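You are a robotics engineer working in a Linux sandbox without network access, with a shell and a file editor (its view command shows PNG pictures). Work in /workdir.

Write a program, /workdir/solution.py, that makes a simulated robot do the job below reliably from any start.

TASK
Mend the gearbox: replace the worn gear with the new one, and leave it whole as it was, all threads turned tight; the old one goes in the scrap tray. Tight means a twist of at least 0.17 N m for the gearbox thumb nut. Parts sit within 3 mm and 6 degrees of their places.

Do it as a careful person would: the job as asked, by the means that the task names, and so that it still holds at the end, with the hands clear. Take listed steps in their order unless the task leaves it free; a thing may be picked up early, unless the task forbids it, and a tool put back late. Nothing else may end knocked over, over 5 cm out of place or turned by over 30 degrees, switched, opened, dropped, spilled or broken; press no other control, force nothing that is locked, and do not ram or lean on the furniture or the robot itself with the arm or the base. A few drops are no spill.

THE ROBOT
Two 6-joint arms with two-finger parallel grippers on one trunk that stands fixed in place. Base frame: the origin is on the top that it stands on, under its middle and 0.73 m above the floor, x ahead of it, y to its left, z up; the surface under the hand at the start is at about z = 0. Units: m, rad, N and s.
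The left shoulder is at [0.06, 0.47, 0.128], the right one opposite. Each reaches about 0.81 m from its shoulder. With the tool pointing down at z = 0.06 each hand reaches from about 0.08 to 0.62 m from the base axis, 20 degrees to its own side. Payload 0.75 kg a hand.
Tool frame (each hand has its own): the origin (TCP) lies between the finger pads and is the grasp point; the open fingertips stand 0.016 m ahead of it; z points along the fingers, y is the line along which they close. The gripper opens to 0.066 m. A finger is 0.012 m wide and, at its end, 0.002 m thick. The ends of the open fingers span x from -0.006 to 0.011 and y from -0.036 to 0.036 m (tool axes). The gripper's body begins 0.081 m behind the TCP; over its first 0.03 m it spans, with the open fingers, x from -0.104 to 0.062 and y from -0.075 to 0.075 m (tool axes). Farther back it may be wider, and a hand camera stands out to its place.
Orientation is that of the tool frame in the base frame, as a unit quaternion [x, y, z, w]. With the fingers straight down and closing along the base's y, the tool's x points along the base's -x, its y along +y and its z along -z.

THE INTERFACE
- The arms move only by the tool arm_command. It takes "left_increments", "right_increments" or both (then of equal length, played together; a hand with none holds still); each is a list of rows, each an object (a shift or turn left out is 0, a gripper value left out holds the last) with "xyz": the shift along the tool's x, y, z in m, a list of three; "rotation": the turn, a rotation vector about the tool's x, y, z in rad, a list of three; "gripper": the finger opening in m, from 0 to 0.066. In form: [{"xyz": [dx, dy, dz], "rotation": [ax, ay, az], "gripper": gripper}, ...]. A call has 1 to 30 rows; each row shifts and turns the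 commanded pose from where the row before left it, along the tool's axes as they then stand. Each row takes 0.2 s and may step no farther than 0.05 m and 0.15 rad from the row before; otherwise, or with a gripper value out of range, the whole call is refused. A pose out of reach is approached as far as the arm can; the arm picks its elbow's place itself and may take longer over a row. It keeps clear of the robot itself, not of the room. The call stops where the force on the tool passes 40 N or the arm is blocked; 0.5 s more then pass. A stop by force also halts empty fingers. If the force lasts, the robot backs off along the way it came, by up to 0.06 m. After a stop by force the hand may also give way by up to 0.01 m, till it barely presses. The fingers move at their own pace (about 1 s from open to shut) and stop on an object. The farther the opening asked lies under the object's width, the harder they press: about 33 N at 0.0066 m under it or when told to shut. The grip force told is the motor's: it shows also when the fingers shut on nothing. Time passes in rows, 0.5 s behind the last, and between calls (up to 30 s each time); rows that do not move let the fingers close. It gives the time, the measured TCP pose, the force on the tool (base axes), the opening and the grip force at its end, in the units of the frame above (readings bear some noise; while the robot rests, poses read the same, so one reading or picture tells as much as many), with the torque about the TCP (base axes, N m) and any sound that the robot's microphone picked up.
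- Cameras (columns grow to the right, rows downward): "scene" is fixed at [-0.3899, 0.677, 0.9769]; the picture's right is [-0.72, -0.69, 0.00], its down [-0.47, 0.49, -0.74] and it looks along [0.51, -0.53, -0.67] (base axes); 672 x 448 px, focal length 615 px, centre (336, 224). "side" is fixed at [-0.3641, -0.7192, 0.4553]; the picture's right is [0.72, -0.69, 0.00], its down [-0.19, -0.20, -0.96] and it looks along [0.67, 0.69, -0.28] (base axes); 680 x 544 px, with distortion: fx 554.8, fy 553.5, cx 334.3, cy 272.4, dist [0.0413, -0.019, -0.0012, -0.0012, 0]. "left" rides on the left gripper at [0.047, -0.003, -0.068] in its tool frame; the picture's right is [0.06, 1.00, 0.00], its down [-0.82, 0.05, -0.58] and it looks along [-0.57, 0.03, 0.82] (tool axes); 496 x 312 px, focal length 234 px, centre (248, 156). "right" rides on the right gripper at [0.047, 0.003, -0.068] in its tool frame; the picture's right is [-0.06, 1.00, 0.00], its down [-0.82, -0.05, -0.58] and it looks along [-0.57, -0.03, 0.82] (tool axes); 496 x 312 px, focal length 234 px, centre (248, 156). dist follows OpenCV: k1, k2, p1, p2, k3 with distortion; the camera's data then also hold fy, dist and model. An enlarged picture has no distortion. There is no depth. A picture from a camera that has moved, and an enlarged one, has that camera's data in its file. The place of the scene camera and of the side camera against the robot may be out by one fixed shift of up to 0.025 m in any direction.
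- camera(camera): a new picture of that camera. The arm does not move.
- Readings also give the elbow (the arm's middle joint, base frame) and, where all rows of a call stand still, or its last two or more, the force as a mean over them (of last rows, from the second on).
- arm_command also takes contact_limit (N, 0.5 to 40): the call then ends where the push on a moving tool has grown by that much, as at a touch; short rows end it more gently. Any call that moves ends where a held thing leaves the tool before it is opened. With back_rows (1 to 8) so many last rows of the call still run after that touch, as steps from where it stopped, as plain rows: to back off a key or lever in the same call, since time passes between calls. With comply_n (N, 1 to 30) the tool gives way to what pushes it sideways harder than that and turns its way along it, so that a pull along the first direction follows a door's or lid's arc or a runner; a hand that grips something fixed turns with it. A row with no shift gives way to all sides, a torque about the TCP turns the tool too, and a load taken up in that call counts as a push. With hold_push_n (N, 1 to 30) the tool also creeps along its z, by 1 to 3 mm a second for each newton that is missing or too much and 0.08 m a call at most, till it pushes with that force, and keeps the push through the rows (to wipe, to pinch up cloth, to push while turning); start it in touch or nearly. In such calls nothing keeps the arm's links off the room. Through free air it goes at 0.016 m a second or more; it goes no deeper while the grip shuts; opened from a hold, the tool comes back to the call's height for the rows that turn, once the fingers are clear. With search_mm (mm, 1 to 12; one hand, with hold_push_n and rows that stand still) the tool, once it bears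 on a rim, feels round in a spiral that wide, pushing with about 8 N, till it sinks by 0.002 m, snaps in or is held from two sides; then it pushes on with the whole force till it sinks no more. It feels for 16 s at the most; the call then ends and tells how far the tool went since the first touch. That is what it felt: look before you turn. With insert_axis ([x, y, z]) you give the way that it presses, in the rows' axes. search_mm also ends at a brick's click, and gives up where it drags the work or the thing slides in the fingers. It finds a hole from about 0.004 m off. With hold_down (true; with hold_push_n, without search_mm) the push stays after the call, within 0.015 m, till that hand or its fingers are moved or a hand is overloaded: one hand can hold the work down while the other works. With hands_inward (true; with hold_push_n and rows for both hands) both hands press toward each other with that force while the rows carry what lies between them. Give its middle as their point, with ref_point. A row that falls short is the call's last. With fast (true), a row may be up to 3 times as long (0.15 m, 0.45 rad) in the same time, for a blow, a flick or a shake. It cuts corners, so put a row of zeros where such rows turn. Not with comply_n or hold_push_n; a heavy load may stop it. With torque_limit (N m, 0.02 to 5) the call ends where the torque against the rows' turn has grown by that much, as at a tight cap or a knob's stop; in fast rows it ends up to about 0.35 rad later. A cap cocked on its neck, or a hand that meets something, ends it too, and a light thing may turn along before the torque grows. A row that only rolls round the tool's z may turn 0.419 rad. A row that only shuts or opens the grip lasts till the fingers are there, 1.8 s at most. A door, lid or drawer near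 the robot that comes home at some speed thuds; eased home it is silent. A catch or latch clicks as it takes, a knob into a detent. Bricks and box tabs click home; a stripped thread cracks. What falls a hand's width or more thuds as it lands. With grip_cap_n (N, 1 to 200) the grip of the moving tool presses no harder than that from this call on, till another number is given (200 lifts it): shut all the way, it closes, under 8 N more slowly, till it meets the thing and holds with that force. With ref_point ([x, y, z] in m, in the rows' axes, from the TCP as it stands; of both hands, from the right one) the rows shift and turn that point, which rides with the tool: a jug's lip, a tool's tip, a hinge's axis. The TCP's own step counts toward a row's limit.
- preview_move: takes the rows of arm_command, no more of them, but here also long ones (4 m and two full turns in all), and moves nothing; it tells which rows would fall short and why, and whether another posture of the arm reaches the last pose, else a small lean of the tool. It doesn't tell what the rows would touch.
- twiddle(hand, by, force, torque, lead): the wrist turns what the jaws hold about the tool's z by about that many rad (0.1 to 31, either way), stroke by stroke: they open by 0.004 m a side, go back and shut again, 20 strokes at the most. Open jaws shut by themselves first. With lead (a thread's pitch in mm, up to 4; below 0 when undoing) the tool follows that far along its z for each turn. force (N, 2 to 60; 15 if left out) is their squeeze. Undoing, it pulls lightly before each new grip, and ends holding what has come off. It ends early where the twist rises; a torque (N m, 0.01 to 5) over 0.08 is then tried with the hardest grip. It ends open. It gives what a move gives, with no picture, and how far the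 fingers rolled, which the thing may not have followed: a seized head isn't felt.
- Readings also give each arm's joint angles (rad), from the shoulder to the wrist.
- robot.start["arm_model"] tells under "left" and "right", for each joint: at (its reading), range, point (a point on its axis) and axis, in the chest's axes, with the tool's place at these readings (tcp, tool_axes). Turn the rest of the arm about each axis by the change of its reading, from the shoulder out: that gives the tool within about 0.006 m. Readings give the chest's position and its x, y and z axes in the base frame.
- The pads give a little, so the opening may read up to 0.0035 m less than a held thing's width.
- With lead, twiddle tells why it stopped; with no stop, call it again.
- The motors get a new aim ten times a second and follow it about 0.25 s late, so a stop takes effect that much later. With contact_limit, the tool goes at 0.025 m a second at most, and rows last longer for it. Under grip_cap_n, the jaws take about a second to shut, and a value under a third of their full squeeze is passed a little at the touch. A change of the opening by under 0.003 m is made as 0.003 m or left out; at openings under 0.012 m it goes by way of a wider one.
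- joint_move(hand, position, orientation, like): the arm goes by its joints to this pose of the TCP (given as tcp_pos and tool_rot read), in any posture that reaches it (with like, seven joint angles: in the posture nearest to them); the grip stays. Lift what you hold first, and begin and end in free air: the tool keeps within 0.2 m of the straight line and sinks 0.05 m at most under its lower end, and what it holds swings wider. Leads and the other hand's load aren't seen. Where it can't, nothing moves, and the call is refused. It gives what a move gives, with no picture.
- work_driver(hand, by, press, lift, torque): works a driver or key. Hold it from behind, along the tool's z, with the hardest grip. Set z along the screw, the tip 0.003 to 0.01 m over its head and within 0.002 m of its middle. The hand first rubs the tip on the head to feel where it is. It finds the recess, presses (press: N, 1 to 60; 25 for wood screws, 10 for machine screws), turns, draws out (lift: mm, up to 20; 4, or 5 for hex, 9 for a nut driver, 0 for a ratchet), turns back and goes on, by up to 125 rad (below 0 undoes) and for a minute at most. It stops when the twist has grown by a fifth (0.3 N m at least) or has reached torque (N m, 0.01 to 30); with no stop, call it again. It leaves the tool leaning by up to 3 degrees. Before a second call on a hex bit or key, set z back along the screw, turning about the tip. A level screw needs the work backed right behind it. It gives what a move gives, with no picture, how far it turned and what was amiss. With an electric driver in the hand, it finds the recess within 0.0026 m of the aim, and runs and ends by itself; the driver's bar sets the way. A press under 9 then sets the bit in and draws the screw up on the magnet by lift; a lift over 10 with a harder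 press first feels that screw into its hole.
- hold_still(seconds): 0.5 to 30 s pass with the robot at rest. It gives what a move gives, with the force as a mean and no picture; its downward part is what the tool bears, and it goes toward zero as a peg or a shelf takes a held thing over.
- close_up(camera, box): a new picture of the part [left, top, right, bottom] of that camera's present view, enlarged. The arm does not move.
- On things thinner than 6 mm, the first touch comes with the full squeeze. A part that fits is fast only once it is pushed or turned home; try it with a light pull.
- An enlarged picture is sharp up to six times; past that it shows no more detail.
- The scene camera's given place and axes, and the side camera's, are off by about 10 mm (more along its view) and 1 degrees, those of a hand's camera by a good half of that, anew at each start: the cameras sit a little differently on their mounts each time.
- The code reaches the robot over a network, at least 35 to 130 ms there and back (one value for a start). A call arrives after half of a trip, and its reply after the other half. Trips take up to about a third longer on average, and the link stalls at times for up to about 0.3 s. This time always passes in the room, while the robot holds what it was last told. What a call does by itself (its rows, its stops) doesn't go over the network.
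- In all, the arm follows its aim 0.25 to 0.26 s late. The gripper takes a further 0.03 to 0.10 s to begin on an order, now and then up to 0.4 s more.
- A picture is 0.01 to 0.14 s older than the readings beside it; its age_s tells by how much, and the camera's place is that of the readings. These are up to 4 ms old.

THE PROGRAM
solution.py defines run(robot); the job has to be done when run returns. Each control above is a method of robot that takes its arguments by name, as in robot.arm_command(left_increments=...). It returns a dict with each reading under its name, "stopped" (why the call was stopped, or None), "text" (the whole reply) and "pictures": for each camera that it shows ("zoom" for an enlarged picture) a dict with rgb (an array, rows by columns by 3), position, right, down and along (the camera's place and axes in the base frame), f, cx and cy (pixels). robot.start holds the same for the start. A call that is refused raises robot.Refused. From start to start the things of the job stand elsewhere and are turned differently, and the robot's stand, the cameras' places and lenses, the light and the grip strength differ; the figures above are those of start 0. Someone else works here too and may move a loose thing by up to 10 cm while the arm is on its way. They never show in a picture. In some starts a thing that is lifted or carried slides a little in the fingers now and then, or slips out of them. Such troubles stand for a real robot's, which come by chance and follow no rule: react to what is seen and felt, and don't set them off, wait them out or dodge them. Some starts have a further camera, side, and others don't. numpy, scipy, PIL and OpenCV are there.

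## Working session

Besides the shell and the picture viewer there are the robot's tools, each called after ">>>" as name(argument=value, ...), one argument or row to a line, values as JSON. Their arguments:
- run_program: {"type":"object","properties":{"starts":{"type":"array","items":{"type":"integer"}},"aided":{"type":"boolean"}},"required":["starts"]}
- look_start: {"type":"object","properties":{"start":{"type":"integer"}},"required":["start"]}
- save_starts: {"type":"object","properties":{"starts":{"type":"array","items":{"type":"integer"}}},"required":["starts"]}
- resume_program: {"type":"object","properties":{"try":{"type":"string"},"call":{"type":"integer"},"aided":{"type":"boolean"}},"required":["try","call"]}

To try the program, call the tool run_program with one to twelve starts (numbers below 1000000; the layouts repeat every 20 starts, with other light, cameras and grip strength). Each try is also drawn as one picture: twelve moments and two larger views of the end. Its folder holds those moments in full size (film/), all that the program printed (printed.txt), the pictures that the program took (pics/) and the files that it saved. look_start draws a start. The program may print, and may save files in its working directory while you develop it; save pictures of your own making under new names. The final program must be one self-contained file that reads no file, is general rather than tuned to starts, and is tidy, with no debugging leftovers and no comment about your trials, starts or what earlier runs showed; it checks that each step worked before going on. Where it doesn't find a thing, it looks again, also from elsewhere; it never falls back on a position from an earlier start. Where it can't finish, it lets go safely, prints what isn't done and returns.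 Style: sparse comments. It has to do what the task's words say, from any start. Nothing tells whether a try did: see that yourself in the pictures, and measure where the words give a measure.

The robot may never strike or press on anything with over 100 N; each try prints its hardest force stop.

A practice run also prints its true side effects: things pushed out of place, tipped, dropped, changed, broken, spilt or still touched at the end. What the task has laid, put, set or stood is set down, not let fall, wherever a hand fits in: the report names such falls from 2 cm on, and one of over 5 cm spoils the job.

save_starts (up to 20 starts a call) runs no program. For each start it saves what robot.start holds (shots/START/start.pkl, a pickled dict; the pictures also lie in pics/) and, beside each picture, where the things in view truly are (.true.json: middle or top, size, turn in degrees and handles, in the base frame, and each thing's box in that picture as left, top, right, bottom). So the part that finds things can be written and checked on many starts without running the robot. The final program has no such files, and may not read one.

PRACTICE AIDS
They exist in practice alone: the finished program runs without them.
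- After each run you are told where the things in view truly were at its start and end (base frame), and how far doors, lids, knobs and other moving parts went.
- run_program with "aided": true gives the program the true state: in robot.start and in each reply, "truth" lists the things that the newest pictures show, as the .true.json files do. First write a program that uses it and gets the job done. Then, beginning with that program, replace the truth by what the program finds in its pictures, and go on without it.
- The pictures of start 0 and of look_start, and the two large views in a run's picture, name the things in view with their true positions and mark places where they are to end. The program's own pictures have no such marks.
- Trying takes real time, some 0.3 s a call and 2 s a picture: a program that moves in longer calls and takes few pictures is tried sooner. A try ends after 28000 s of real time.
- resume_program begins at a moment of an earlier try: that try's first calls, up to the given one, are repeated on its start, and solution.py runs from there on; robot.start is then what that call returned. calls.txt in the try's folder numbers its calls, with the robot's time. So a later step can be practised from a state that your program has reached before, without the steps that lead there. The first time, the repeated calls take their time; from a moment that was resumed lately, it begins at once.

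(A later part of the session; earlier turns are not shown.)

View /workdir/view/scene0.png

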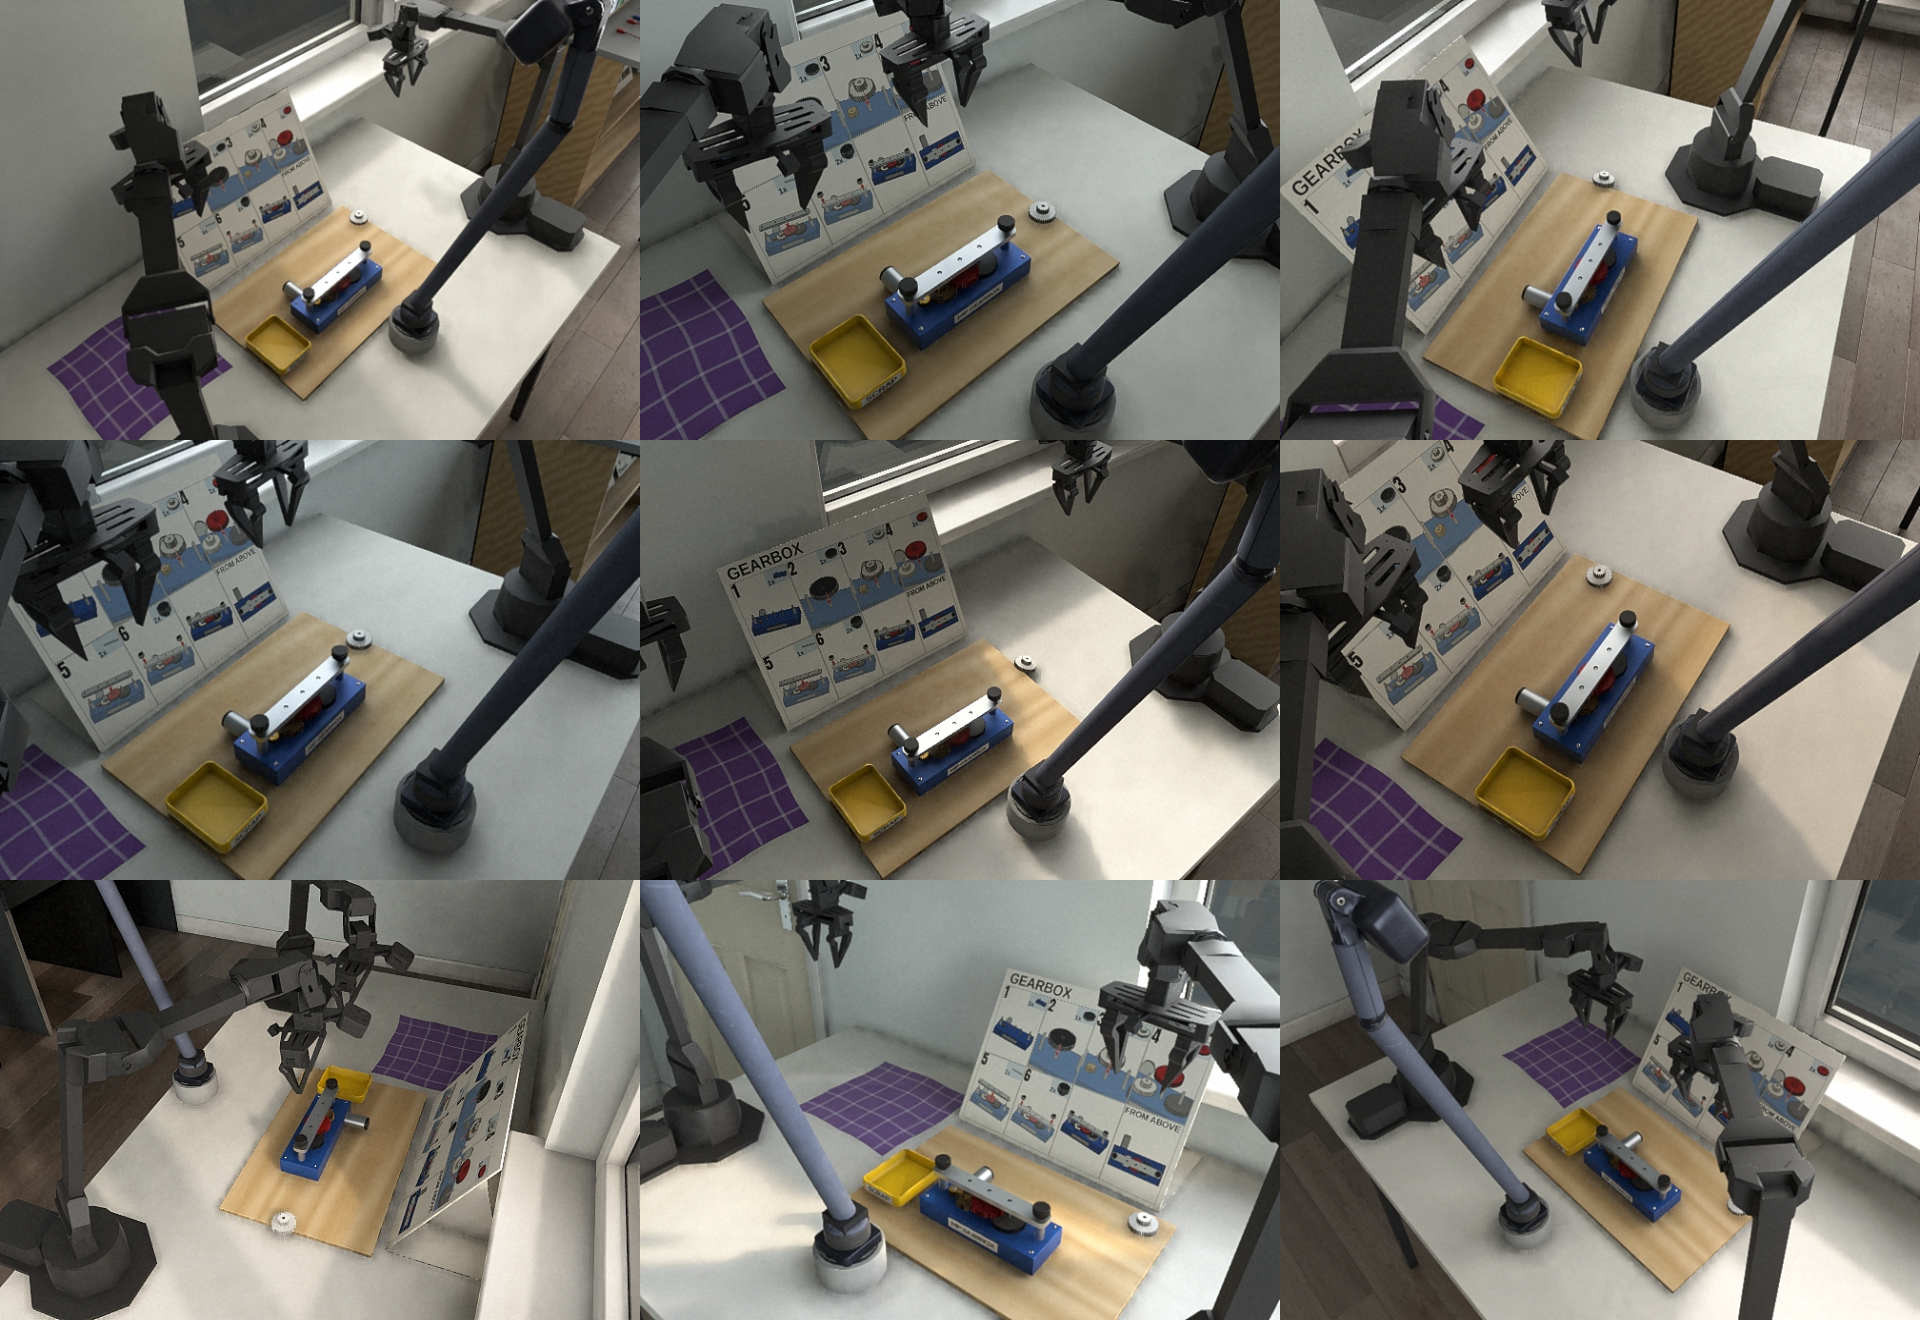

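```bash
cd /workdir; cat > solution.py <<'E'
import numpy as np, cv2
def run(robot):
    print([m for m in dir(robot) if not m.startswith('_')])
    s=robot.start
    print(s.get('truth'))
    def box(cam,c,h):
        p=s['pictures'][cam]; d=np.array(c)-p['position']
        z=d@p['along']; u=p['cx']+p['f']*(d@p['right'])/z; v=p['cy']+p['f']*(d@p['down'])/z
        w=h*p['f']/z
        return [int(u-w*1.5),int(v-w),int(u+w*1.5),int(v+w)]
    T={o['name']:o for o in s['truth']}
    m=np.array(T['middle gear']['centre'])
    for cam in ['scene','side']:
        for c,h in [(m,0.08),(m+[0,0.036,0],0.045),(T['new gear']['centre'],0.045),(m+[0.31,0.0,0.075],0.17),(m+[0.31,0.1,0.12],0.09),(m+[0.31,-0.1,0.12],0.09),(m+[0.28,0.1,0.02],0.09),(m+[0.28,-0.1,0.02],0.09)]:
            try:
                r=robot.close_up(camera=cam,box=box(cam,c,h))
                print({k:(v if k!='rgb' else v.shape) for k,v in r['pictures']['zoom'].items()}, r['clock'] if 'clock' in r else r.keys())
            except Exception as e: print(e)
E
```

```text
(no output)
```

>>> run_program(
  starts=[4,7],
  aided=true,
)

```text
start 4: the program ran to its end; ended at 1 s after 16 calls; force stops 0; side effects: none; picture: runs/002_start4/film.png
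truly, at the start (base frame, m): output gear middle [0.175, -0.001, 0.048], turned -90.0 degrees; new gear middle [0.248, -0.208, 0.014], turned 92.0 degrees; middle gear middle [0.175, 0.035, 0.058], turned -90.0 degrees; bearing bridge middle [0.175, 0.035, 0.077], turned -90.0 degrees; gearbox thumb nut middle [0.175, 0.123, 0.089], turned -90.0 degrees; gearbox thumb nut middle [0.175, -0.053, 0.089], turned -90.0 degrees; worn gear middle [0.175, 0.071, 0.053], turned -90.0 degrees; scrap top [0.175, 0.213, 0.013], turned -90.0 degrees; dust cloth middle [0.351, 0.424, 0.001], its own corners [[0.218, 0.56, 0.002], [0.214, 0.3, 0.001], [0.477, 0.293, 0.001], [0.48, 0.553, 0.002]], 100% lying open; scrap tray middle [0.175, 0.213, 0.02], turned -90.0 degrees
truly, at the end (base frame, m): output gear middle [0.175, -0.001, 0.048], turned -90.0 degrees; new gear middle [0.248, -0.208, 0.014], turned 92.0 degrees; middle gear middle [0.175, 0.035, 0.058], turned -90.0 degrees; bearing bridge middle [0.175, 0.035, 0.077], turned -90.0 degrees; gearbox thumb nut middle [0.175, 0.123, 0.089], turned -90.0 degrees; gearbox thumb nut middle [0.175, -0.053, 0.089], turned -90.0 degrees; worn gear middle [0.175, 0.071, 0.053], turned -90.0 degrees; scrap top [0.175, 0.213, 0.013], turned -90.0 degrees; dust cloth middle [0.351, 0.424, 0.001], its own corners [[0.218, 0.56, 0.002], [0.214, 0.3, 0.001], [0.477, 0.293, 0.001], [0.48, 0.553, 0.002]], 100% lying open; scrap tray middle [0.175, 0.213, 0.02], turned -90.0 degrees
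0.6468,  0.4395]), 'right': array([ 0.6276, -0.7785,  0.    ]), 'down': array([-0.2109, -0.17  , -0.9626]), 'along': array([ 0.7494,  0.6042, -0.2709]), 'f': 5133.2, 'cx': 1134.0, 'cy': -282.5, 'age_s': 0.073, 'rgb': (545, 680, 3)} dict_keys(['stopped', 'text', '9.22 times; it has an f, cx and cy of its own', 'truth', 'pictures'])
{'position': array([-0.4651, -0.6468,  0.4395]), 'right': array([ 0.6276, -0.7785,  0.    ]), 'down': array([-0.2109, -0.17  , -0.9626]), 'along': array([ 0.7494,  0.6042, -0.2709]), 'f': 4624.5, 'cx': -188.8, 'cy': -659.5, 'age_s': 0.086, 'rgb': (545, 680, 3)} dict_keys(['stopped', 'text', '8.31 times; it has an f, cx and cy of its own', 'truth', 'pictures'])
{'position': array([-0.4651, -0.6468,  0.4395]), 'right': array([ 0.6276, -0.7785,  0.    ]), 'down': array([-0.2109, -0.17  , -0.9626]), 'along': array([ 0.7494,  0.6042, -0.2709]), 'f': 1606.7, 'cx': 254.4, 'cy': 302.5, 'age_s': 0.079, 'rgb': (545, 680, 3)} dict_keys(['stopped', 'text', '2.89 times; it has an f, cx and cy of its own', 'truth', 'pictures'])
{'position': array([-0.4651, -0.6468,  0.4395]), 'right': array([ 0.6276, -0.7785,  0.    ]), 'down': array([-0.2109, -0.17  , -0.9626]), 'along': array([ 0.7494,  0.6042, -0.2709]), 'f': 3154.9, 'cx': 375.5, 'cy': 478.9, 'age_s': 0.082, 'rgb': (545, 680, 3)} dict_keys(['stopped', 'text', '5.67 times; it has an f, cx and cy of its own', 'truth', 'pictures'])
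{'position': array([-0.4651, -0.6468,  0.4395]), 'right': array([ 0.6276, -0.7785,  0.    ]), 'down': array([-0.2109, -0.17  , -0.9626]), 'along': array([ 0.7494,  0.6042, -0.2709]), 'f': 2871.5, 'cx': -19.3, 'cy': 395.8, 'age_s': 0.075, 'rgb': (545, 680, 3)} dict_keys(['stopped', 'text', '5.16 times; it has an f, cx and cy of its own', 'truth', 'pictures'])
{'position': array([-0.4651, -0.6468,  0.4395]), 'right': array([ 0.6276, -0.7785,  0.    ]), 'down': array([-0.2109, -0.17  , -0.9626]), 'along': array([ 0.7494,  0.6042, -0.2709]), 'f': 3157.0, 'cx': 420.9, 'cy': 223.5, 'age_s': 0.079, 'rgb': (545, 680, 3)} dict_keys(['stopped', 'text', '5.67 times; it has an f, cx and cy of its own', 'truth', 'pictures'])
{'position': array([-0.4651, -0.6468,  0.4395]), 'right': array([ 0.6276, -0.7785,  0.    ]), 'down': array([-0.2109, -0.17  , -0.9626]), 'along': array([ 0.7494,  0.6042, -0.2709]), 'f': 2871.5, 'cx': 27.1, 'cy': 135.1, 'age_s': 0.072, 'rgb': (545, 680, 3)} dict_keys(['stopped', 'text', '5.16 times; it has an f, cx and cy of its own', 'truth', 'pictures'])

start 7: the program ran to its end; ended at 1 s after 16 calls; force stops 0; side effects: none; picture: runs/002_start7/film.png
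truly, at the start (base frame, m): output gear middle [0.175, -0.151, 0.048], turned -90.0 degrees; new gear middle [0.325, -0.299, 0.019], turned -1.0 degrees; middle gear middle [0.175, -0.115, 0.058], turned -90.0 degrees; bearing bridge middle [0.175, -0.115, 0.077], turned -90.0 degrees; gearbox thumb nut middle [0.175, -0.027, 0.089], turned -90.0 degrees; gearbox thumb nut middle [0.175, -0.203, 0.089], turned -90.0 degrees; worn gear middle [0.175, -0.079, 0.053], turned -90.0 degrees; scrap top [0.175, 0.063, 0.013], turned -90.0 degrees; gearbox leaflet middle [0.482, -0.097, 0.133], turned -92.0 degrees; gearbox case middle [0.2, -0.115, 0.049], turned -90.0 degrees; gearbox board middle [0.21, -0.115, 0.005], turned -90.0 degrees; dust cloth middle [0.351, 0.274, 0.001], its own corners [[0.218, 0.41, 0.002], [0.214, 0.15, 0.001], [0.477, 0.143, 0.001], [0.48, 0.403, 0.002]], 100% lying open; scrap tray middle [0.175, 0.063, 0.02], turned -90.0 degrees
truly, at the end (base frame, m): output gear middle [0.175, -0.151, 0.048], turned -90.0 degrees; new gear middle [0.325, -0.299, 0.019], turned -1.0 degrees; middle gear middle [0.175, -0.115, 0.058], turned -90.0 degrees; bearing bridge middle [0.175, -0.115, 0.077], turned -90.0 degrees; gearbox thumb nut middle [0.175, -0.027, 0.089], turned -90.0 degrees; gearbox thumb nut middle [0.175, -0.203, 0.089], turned -90.0 degrees; worn gear middle [0.175, -0.079, 0.053], turned -90.0 degrees; scrap top [0.175, 0.063, 0.013], turned -90.0 degrees; gearbox leaflet middle [0.482, -0.097, 0.133], turned -92.0 degrees; gearbox case middle [0.2, -0.115, 0.049], turned -90.0 degrees; gearbox board middle [0.21, -0.115, 0.005], turned -90.0 degrees; dust cloth middle [0.351, 0.274, 0.001], its own corners [[0.218, 0.41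, 0.002], [0.214, 0.15, 0.001], [0.477, 0.143, 0.001], [0.48, 0.403, 0.002]], 100% lying open; scrap tray middle [0.175, 0.063, 0.02], turned -90.0 degrees
4532,  0.5548]), 'right': array([-0.8429, -0.5381,  0.    ]), 'down': array([-0.1168,  0.183 , -0.9761]), 'along': array([ 0.5253, -0.8228, -0.2171]), 'f': 9170.9, 'cx': -411.5, 'cy': -290.5, 'age_s': 0.032, 'rgb': (545, 680, 3)} dict_keys(['stopped', 'text', '12.59 times; it has an f, cx and cy of its own', 'truth', 'pictures'])
{'position': array([-0.6277,  1.4532,  0.5548]), 'right': array([-0.8429, -0.5381,  0.    ]), 'down': array([-0.1168,  0.183 , -0.9761]), 'along': array([ 0.5253, -0.8228, -0.2171]), 'f': 10334.8, 'cx': -351.0, 'cy': -176.8, 'age_s': 0.025, 'rgb': (545, 680, 3)} dict_keys(['stopped', 'text', '14.18 times; it has an f, cx and cy of its own', 'truth', 'pictures'])
{'position': array([-0.6277,  1.4532,  0.5548]), 'right': array([-0.8429, -0.5381,  0.    ]), 'down': array([-0.1168,  0.183 , -0.9761]), 'along': array([ 0.5253, -0.8228, -0.2171]), 'f': 2624.8, 'cx': 468.4, 'cy': 281.0, 'age_s': 0.029, 'rgb': (545, 680, 3)} dict_keys(['stopped', 'text', '3.60 times; it has an f, cx and cy of its own', 'truth', 'pictures'])
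{'position': array([-0.6277,  1.4532,  0.5548]), 'right': array([-0.8429, -0.5381,  0.    ]), 'down': array([-0.1168,  0.183 , -0.9761]), 'along': array([ 0.5253, -0.8228, -0.2171]), 'f': 4723.8, 'cx': 714.1, 'cy': 353.0, 'age_s': 0.023, 'rgb': (545, 680, 3)} dict_keys(['stopped', 'text', '6.48 times; it has an f, cx and cy of its own', 'truth', 'pictures'])
{'position': array([-0.6277,  1.4532,  0.5548]), 'right': array([-0.8429, -0.5381,  0.    ]), 'down': array([-0.1168,  0.183 , -0.9761]), 'along': array([ 0.5253, -0.8228, -0.2171]), 'f': 5111.1, 'cx': 443.7, 'cy': 444.1, 'age_s': 0.026, 'rgb': (545, 680, 3)} dict_keys(['stopped', 'text', '7.01 times; it has an f, cx and cy of its own', 'truth', 'pictures'])
{'position': array([-0.6277,  1.4532,  0.5548]), 'right': array([-0.8429, -0.5381,  0.    ]), 'down': array([-0.1168,  0.183 , -0.9761]), 'along': array([ 0.5253, -0.8228, -0.2171]), 'f': 4723.8, 'cx': 649.4, 'cy': 99.8, 'age_s': 0.02, 'rgb': (545, 680, 3)} dict_keys(['stopped', 'text', '6.48 times; it has an f, cx and cy of its own', 'truth', 'pictures'])
{'position': array([-0.6277,  1.4532,  0.5548]), 'right': array([-0.8429, -0.5381,  0.    ]), 'down': array([-0.1168,  0.183 , -0.9761]), 'along': array([ 0.5253, -0.8228, -0.2171]), 'f': 5111.1, 'cx': 380.6, 'cy': 190.9, 'age_s': 0.047, 'rgb': (545, 680, 3)} dict_keys(['stopped', 'text', '7.01 times; it has an f, cx and cy of its own', 'truth', 'pictures'])
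```

```bash
cd /workdir; ls runs/002_start4 runs/002_start4/pics | head -60; head -c 1500 runs/002_start4/printed.txt; cat runs/002_start4/calls.txt | head -5
cat > dev/mos.py <<'E'
import sys,cv2,numpy as np
def mosaic(out,files,cols=3,w=640):
    ims=[]
    for f in files:
        im=cv2.imread(f) if isinstance(f,str) else f
        h=int(im.shape[0]*w/im.shape[1]); im=cv2.resize(im,(w,h),interpolation=cv2.INTER_AREA if w<im.shape[1] else cv2.INTER_CUBIC)
        if isinstance(f,str): cv2.putText(im,f.split('/')[-1][:-4]+' '+f.split('/')[1][:16],(4,16),0,0.5,(0,255,0),1)
        ims.append(im)
    H=max(i.shape[0] for i in ims)
    ims=[np.vstack([i,np.zeros((H-i.shape[0],w,3),np.uint8)]) for i in ims]
    while len(ims)%cols: ims.append(np.zeros_like(ims[0]))
    cv2.imwrite(out,np.vstack([np.hstack(ims[i:i+cols]) for i in range(0,len(ims),cols)]))
if __name__=='__main__':
    mosaic(sys.argv[1],sys.argv[4:],int(sys.argv[2]),int(sys.argv[3]))
E
```

```text
runs/002_start4:
calls.txt
film
film.png
pics
printed.txt
solution.py

runs/002_start4/pics:
000_left.json
000_left.png
000_right.json
000_right.png
000_scene.json
000_scene.png
000_side.json
000_side.png
001_zoom.json
001_zoom.png
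002_zoom.json
002_zoom.png
003_zoom.json
003_zoom.png
004_zoom.json
004_zoom.png
005_zoom.json
005_zoom.png
006_zoom.json
006_zoom.png
007_zoom.json
007_zoom.png
008_zoom.json
008_zoom.png
009_zoom.json
009_zoom.png
010_zoom.json
010_zoom.png
011_zoom.json
011_zoom.png
012_zoom.json
012_zoom.png
013_zoom.json
013_zoom.png
014_zoom.json
014_zoom.png
015_zoom.json
015_zoom.png
016_zoom.json
016_zoom.png
['Refused', 'start']
[{'name': 'output gear', 'centre': [0.175, -0.001, 0.048], 'size': [0.051, 0.051, 0.009], 'yaw': -90.0, 'tilt': 0, 'foot_top_z': [0.043, 0.052]}, {'name': 'new gear', 'centre': [0.248, -0.208, 0.014], 'size': [0.043, 0.043, 0.019], 'yaw': 92.0, 'tilt': 14, 'foot_top_z': [0.0, 0.029]}, {'name': 'middle gear', 'centre': [0.175, 0.035, 0.058], 'size': [0.051, 0.051, 0.029], 'yaw': -90.0, 'tilt': 0, 'foot_top_z': [0.043, 0.072]}, {'name': 'bearing bridge', 'centre': [0.175, 0.035, 0.077], 'size': [0.2, 0.028, 0.008], 'yaw': -90.0, 'tilt': 0, 'foot_top_z': [0.073, 0.081]}, {'name': 'gearbox thumb nut', 'centre': [0.175, 0.123, 0.089], 'size': [0.024, 0.024, 0.017], 'yaw': -90.0, 'tilt': 0, 'foot_top_z': [0.081, 0.098]}, {'name': 'gearbox thumb nut', 'centre': [0.175, -0.053, 0.089], 'size': [0.024, 0.024, 0.017], 'yaw': -90.0, 'tilt': 0, 'foot_top_z': [0.081, 0.098]}, {'name': 'worn gear', 'centre': [0.175, 0.071, 0.053], 'size': [0.043, 0.043, 0.019], 'yaw': -90.0, 'tilt': 0, 'foot_top_z': [0.043, 0.062]}, {'name': 'scrap', 'top': [0.175, 0.213, 0.013], 'size': [0.079, 0.104], 'yaw': -90.0}, {'name': 'dust cloth', 'centre': [0.351, 0.424, 0.001], 'corners': [[0.218, 0.56, 0.002], [0.214, 0.3, 0.001], [0.477, 0.293, 0.001], [0.48, 0.553, 0.002]], 'top_z': 0.002, 'own_corners': [[0.218, 0.56, 0.002], [0.214, 0.3, 0.001], [0.477, 0.293, 0.001], [0.48, 0.553, 0.002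]], 'lies_open': 1.0}, {'name': 'scrap tray', 'centre': [0.175, 0.213, 0.02], 'size': [0.085, 0.11, 1 0.1 s close_up
2 0.2 s close_up
3 0.3 s close_up
4 0.3 s close_up
5 0.4 s close_up
```

```bash
cd /workdir; P=runs/002_start4/pics; Q=runs/002_start7/pics; python3 dev/mos.py view/a.png 3 660 $P/00{1,2,3,5,6,7,8}_zoom.png $Q/00{1,2,3,5,7}_zoom.png;  python3 dev/mos.py view/b.png 2 680 $P/0{09,10}_zoom.png $Q/0{09,10}_zoom.png
```

```text
(no output)
```

View /workdir/view/a.png

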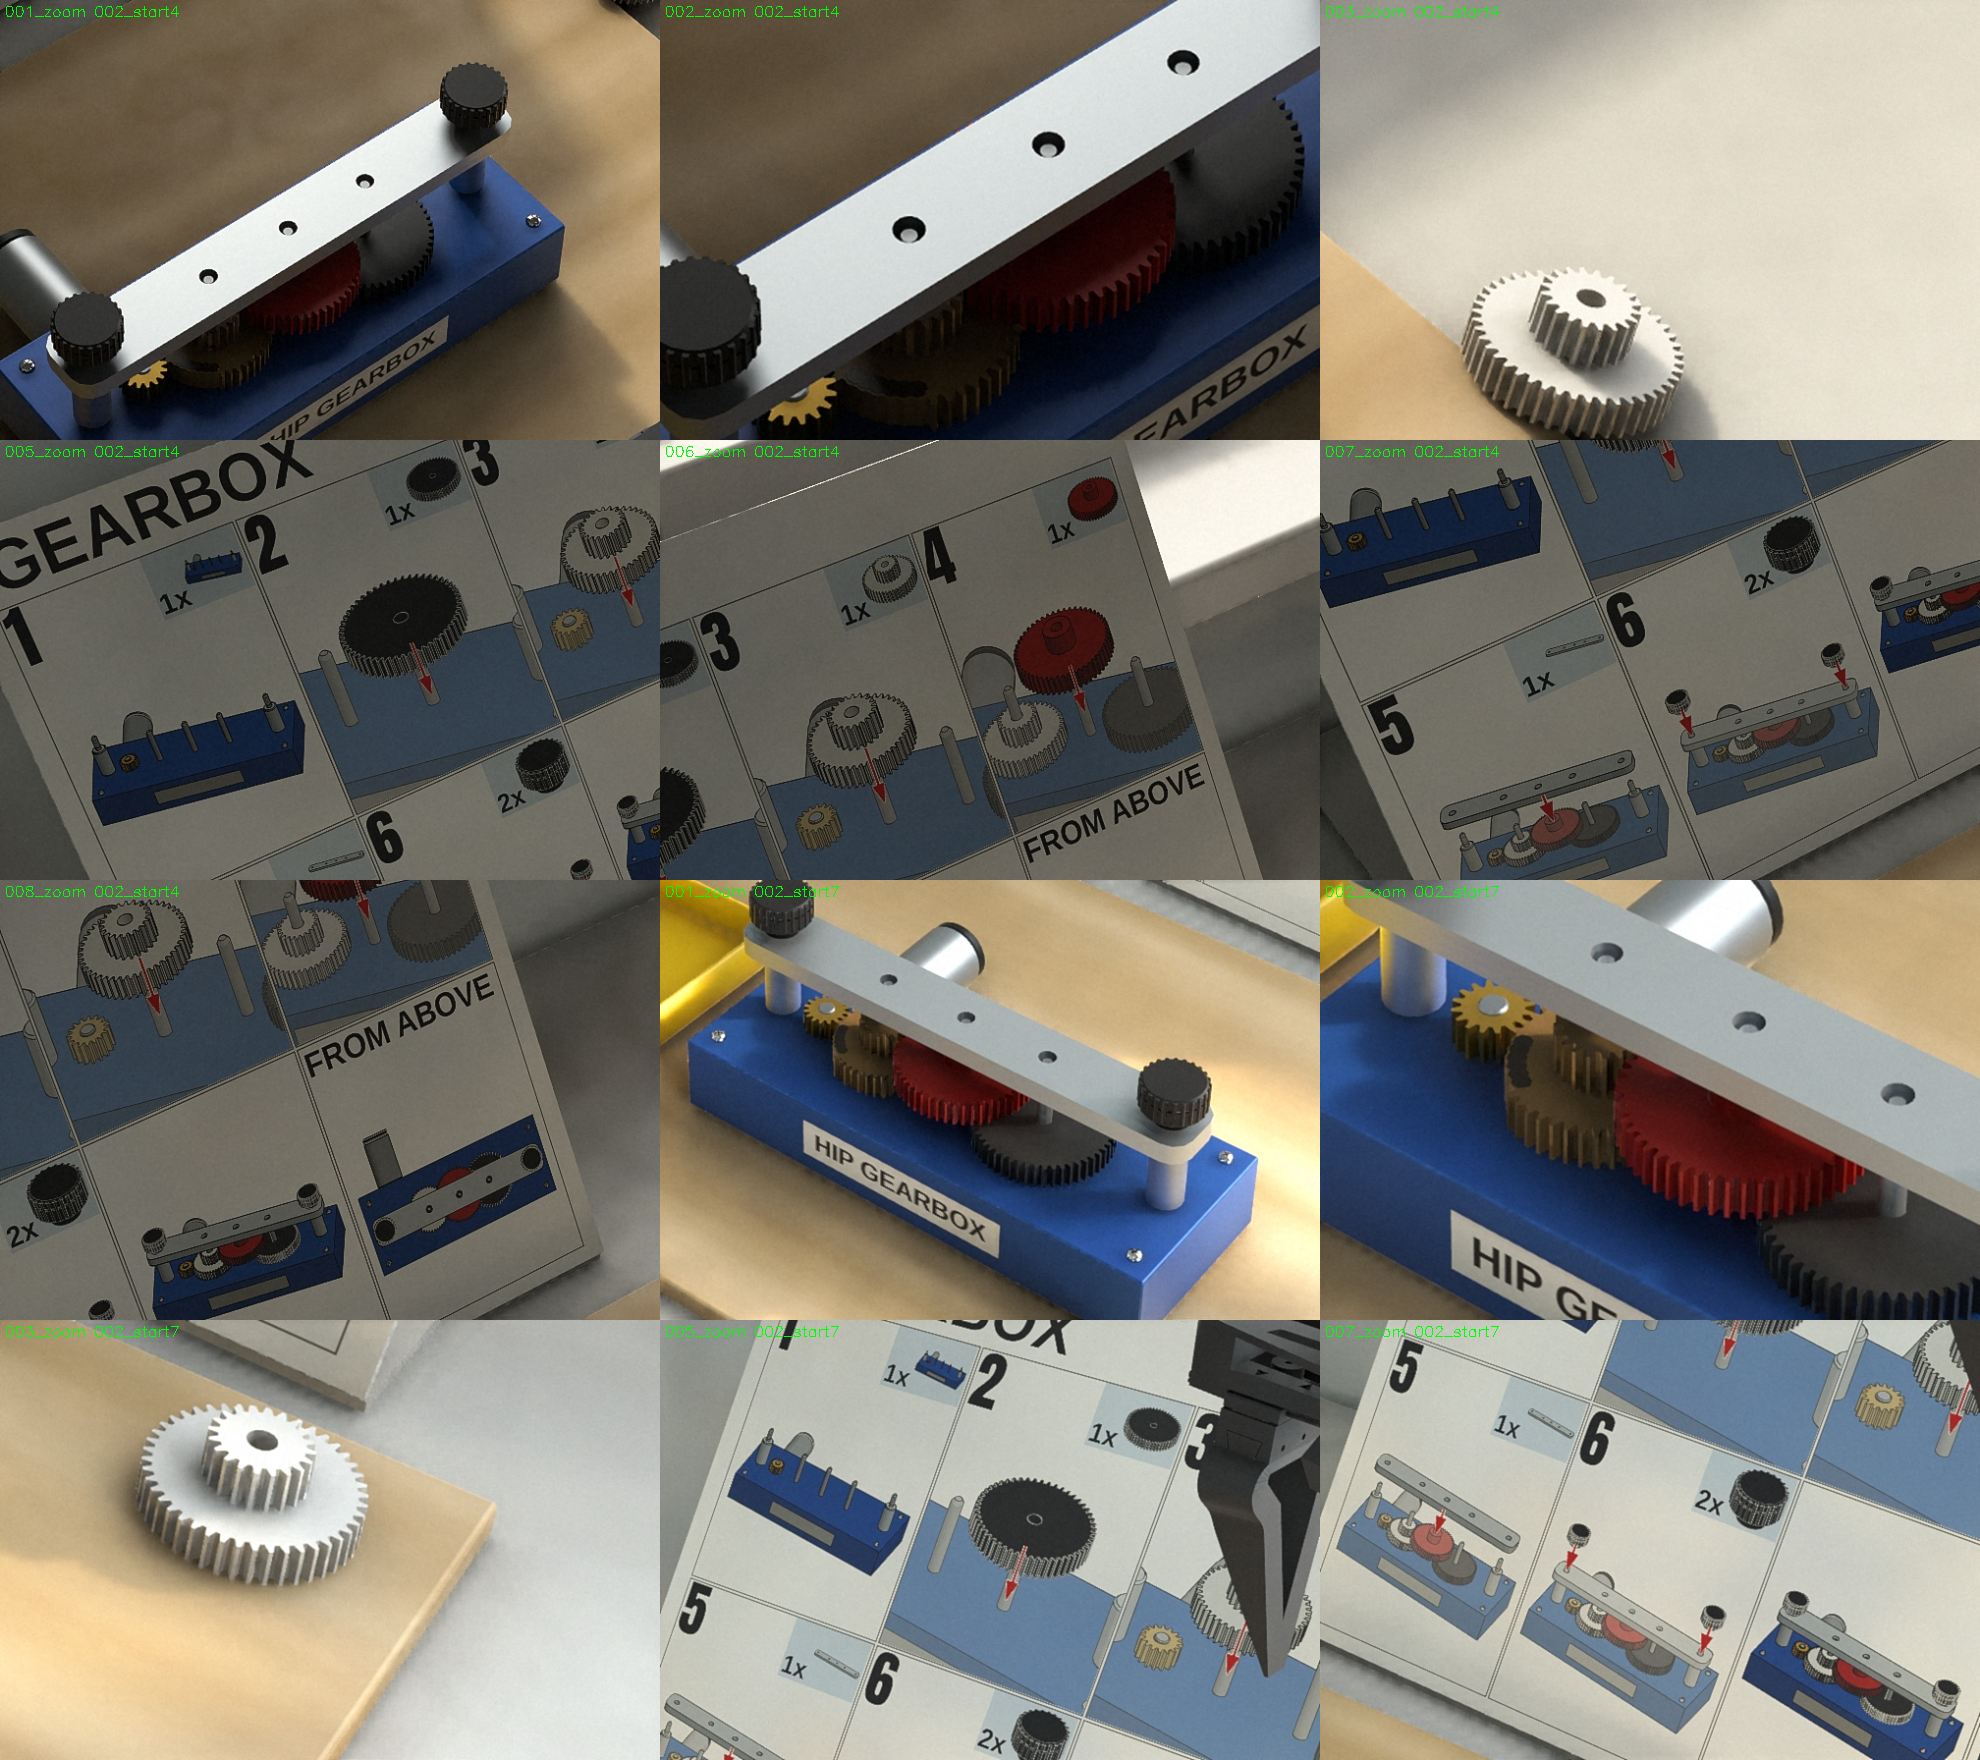

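View /workdir/view/b.png

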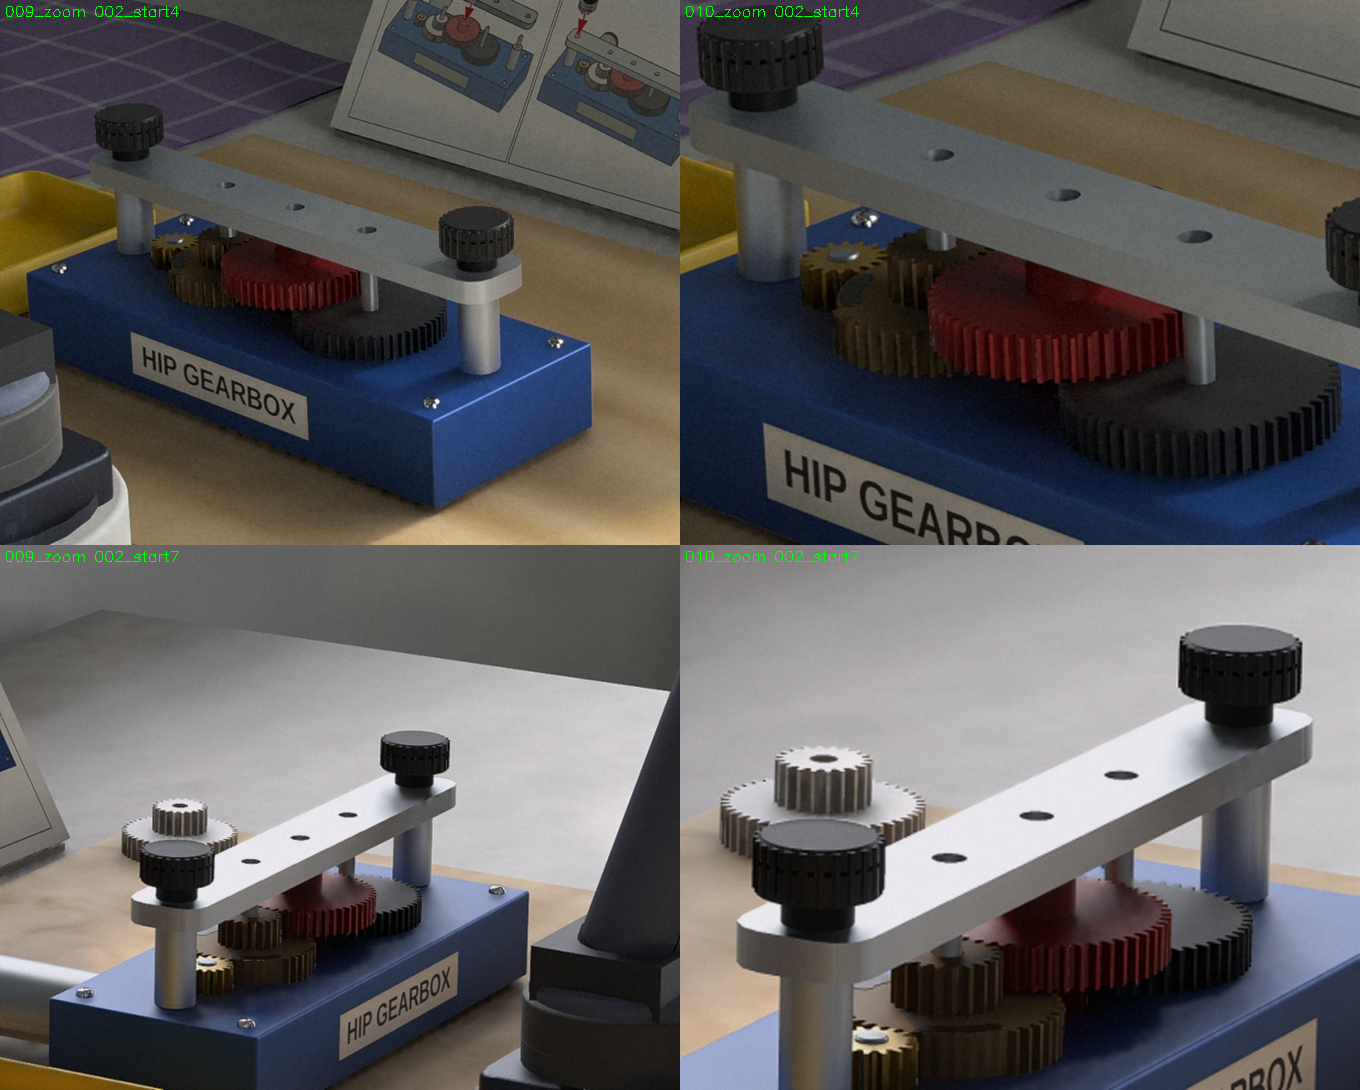

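```bash
cd /workdir; cat > dev/lib0.py <<'E'
import numpy as np, pickle, os
from scipy.spatial.transform import Rotation as Rot
LOG=[]
def log(*a):
    open('log.txt','a').write(' '.join(str(x) for x in a)+'\n')
np.set_printoptions(precision=4,suppress=True,linewidth=200)
def down(yaw):
    return Rot.from_euler('z',yaw,degrees=True).as_matrix()@np.diag([-1.,1,-1])
class Arm:
    def __init__(s,robot,h):
        s.r=robot; s.h=h; s.upd(robot.start); s.cp=s.p.copy(); s.cR=s.R.copy()
    def upd(s,r):
        s.last=r
        if s.h+'_tcp_pos' in r:
            s.p=np.array(r[s.h+'_tcp_pos']); s.R=Rot.from_quat(r[s.h+'_tool_rot']).as_matrix()
            s.q=np.array(r[s.h+'_joint angles']); s.F=np.array(r[s.h+'_contact_force']); s.M=np.array(r[s.h+'_moment']); s.w=r[s.h+'_width']
    def rows(s,p,R,step=0.03,rstep=0.14,g=None,n=1):
        rv=Rot.from_matrix(s.cR.T@R).as_rotvec(); d=p-s.cp
        n=max(n,int(np.ceil(np.linalg.norm(d)/step)),int(np.ceil(np.linalg.norm(rv)/rstep)))
        out=[]; Rc=s.cR.copy()
        for i in range(n):
            row={'xyz':(Rc.T@d/n).tolist(),'rotation':(rv/n).tolist()}
            if g is not None: row['gripper']=g
            out.append(row); Rc=Rc@Rot.from_rotvec(rv/n).as_matrix()
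        s.cp=np.array(p,float); s.cR=R.copy()
        return out
    def cmd(s,rows,**k):
        r=s.r.arm_command(**{s.h+'_increments':rows},**k); s.upd(r); return r
    def go(s,p,R=None,still=0,g=None,step=0.03,n=1,**k):
        rows=s.rows(np.array(p,float),s.cR if R is None else R,g=g,step=step,n=n)+[{}]*still
        for i in range(0,len(rows),30): r=s.cmd(rows[i:i+30],**k)
        return r
    def st(s,t=''):
        log(t,s.h,'t',s.last.get('clock'),'cmd',s.cp,'err mm',np.round((s.p-s.cp)*1e3,1),'rot',np.round(np.degrees(Rot.from_matrix(s.R@s.cR.T).as_rotvec()),2),'q',s.q,'F',s.F,'M',s.M,'w',s.w,s.last.get('stopped'))
E
cat > solution.py <<'E'
import sys,os,time
sys.path.insert(0,'/workdir/dev')
from lib0 import *
def run(robot):
    print(os.getcwd())
    T={o['name']:o for o in robot.start['truth']}
    m=np.array(T['middle gear']['centre'])
    L=Arm(robot,'left')
    r=L.go([m[0],m[1]+0.036,0.25],down(0)); L.st(); log(r['text']); log(r.keys(), list(r['pictures']) if 'pictures' in r else None)
    L.go(L.cp,still=3); L.st('still')
    r=robot.hold_still(seconds=2); L.upd(r); L.st('hold'); log(r['text'])
    r=robot.camera(camera='left'); log(r['text'])
    L.go([m[0],m[1]+0.036,0.15]); L.st()
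    robot.camera(camera='left')
    for ax in range(3):
        for sg in (1,-1):
            for i in range(6):
                d=np.zeros(3); d[ax]=0.001*sg
                L.go(L.cp+d); L.st(f'step {ax} {sg}')
    L.go([m[0],m[1]+0.036,0.15],down(-90),g=0.03); L.st()
    robot.camera(camera='left')
    robot.close_up(camera='left',box=[124,0,372,156])
    L.go([m[0],m[1]+0.036,0.15],down(-90),g=0.0,still=6); L.st()
    robot.camera(camera='left')
    robot.camera(camera='scene')
    r=robot.preview_move(left_increments=L.rows(np.array([m[0],m[1]-0.2,0.1]),down(-90))); log(r)
E
```

```text
(no output)
```

>>> run_program(
  starts=[4],
  aided=true,
)

```text
start 4: the program ran to its end; ended at 42 s after 49 calls; force stops 0; side effects: none; picture: runs/003_start4/film.png
truly, at the start (base frame, m): output gear middle [0.175, -0.001, 0.048], turned -90.0 degrees; new gear middle [0.248, -0.208, 0.014], turned 92.0 degrees; middle gear middle [0.175, 0.035, 0.058], turned -90.0 degrees; bearing bridge middle [0.175, 0.035, 0.077], turned -90.0 degrees; gearbox thumb nut middle [0.175, 0.123, 0.089], turned -90.0 degrees; gearbox thumb nut middle [0.175, -0.053, 0.089], turned -90.0 degrees; worn gear middle [0.175, 0.071, 0.053], turned -90.0 degrees; scrap top [0.175, 0.213, 0.013], turned -90.0 degrees; dust cloth middle [0.351, 0.424, 0.001], its own corners [[0.218, 0.56, 0.002], [0.214, 0.3, 0.001], [0.477, 0.293, 0.001], [0.48, 0.553, 0.002]], 100% lying open; scrap tray middle [0.175, 0.213, 0.02], turned -90.0 degrees
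truly, at the end (base frame, m): output gear middle [0.175, -0.001, 0.048], turned -90.0 degrees; new gear middle [0.248, -0.208, 0.014], turned 92.0 degrees; middle gear middle [0.175, 0.035, 0.058], turned -90.0 degrees; bearing bridge middle [0.175, 0.035, 0.077], turned -90.0 degrees; gearbox thumb nut middle [0.175, 0.123, 0.089], turned -90.0 degrees; gearbox thumb nut middle [0.175, -0.053, 0.089], turned -90.0 degrees; worn gear middle [0.175, 0.071, 0.053], turned -90.0 degrees; scrap top [0.175, 0.213, 0.013], turned -90.0 degrees; gearbox case middle [0.2, 0.035, 0.049], turned -90.0 degrees; gearbox board middle [0.21, 0.035, 0.005], turned -90.0 degrees; scrap tray middle [0.175, 0.213, 0.02], turned -90.0 degrees; gearbox leaflet middle [0.488, 0.035, 0.133], turned -91.0 degrees; dust cloth middle [0.351, 0.424, 0.001], its own corners [[0.218, 0.56, 0.002], [0.214, 0.3, 0.001], [0.477, 0.293, 0.001], [0.48, 0.553, 0.002]], 100% lying open
/workdir/runs/003_start4
```

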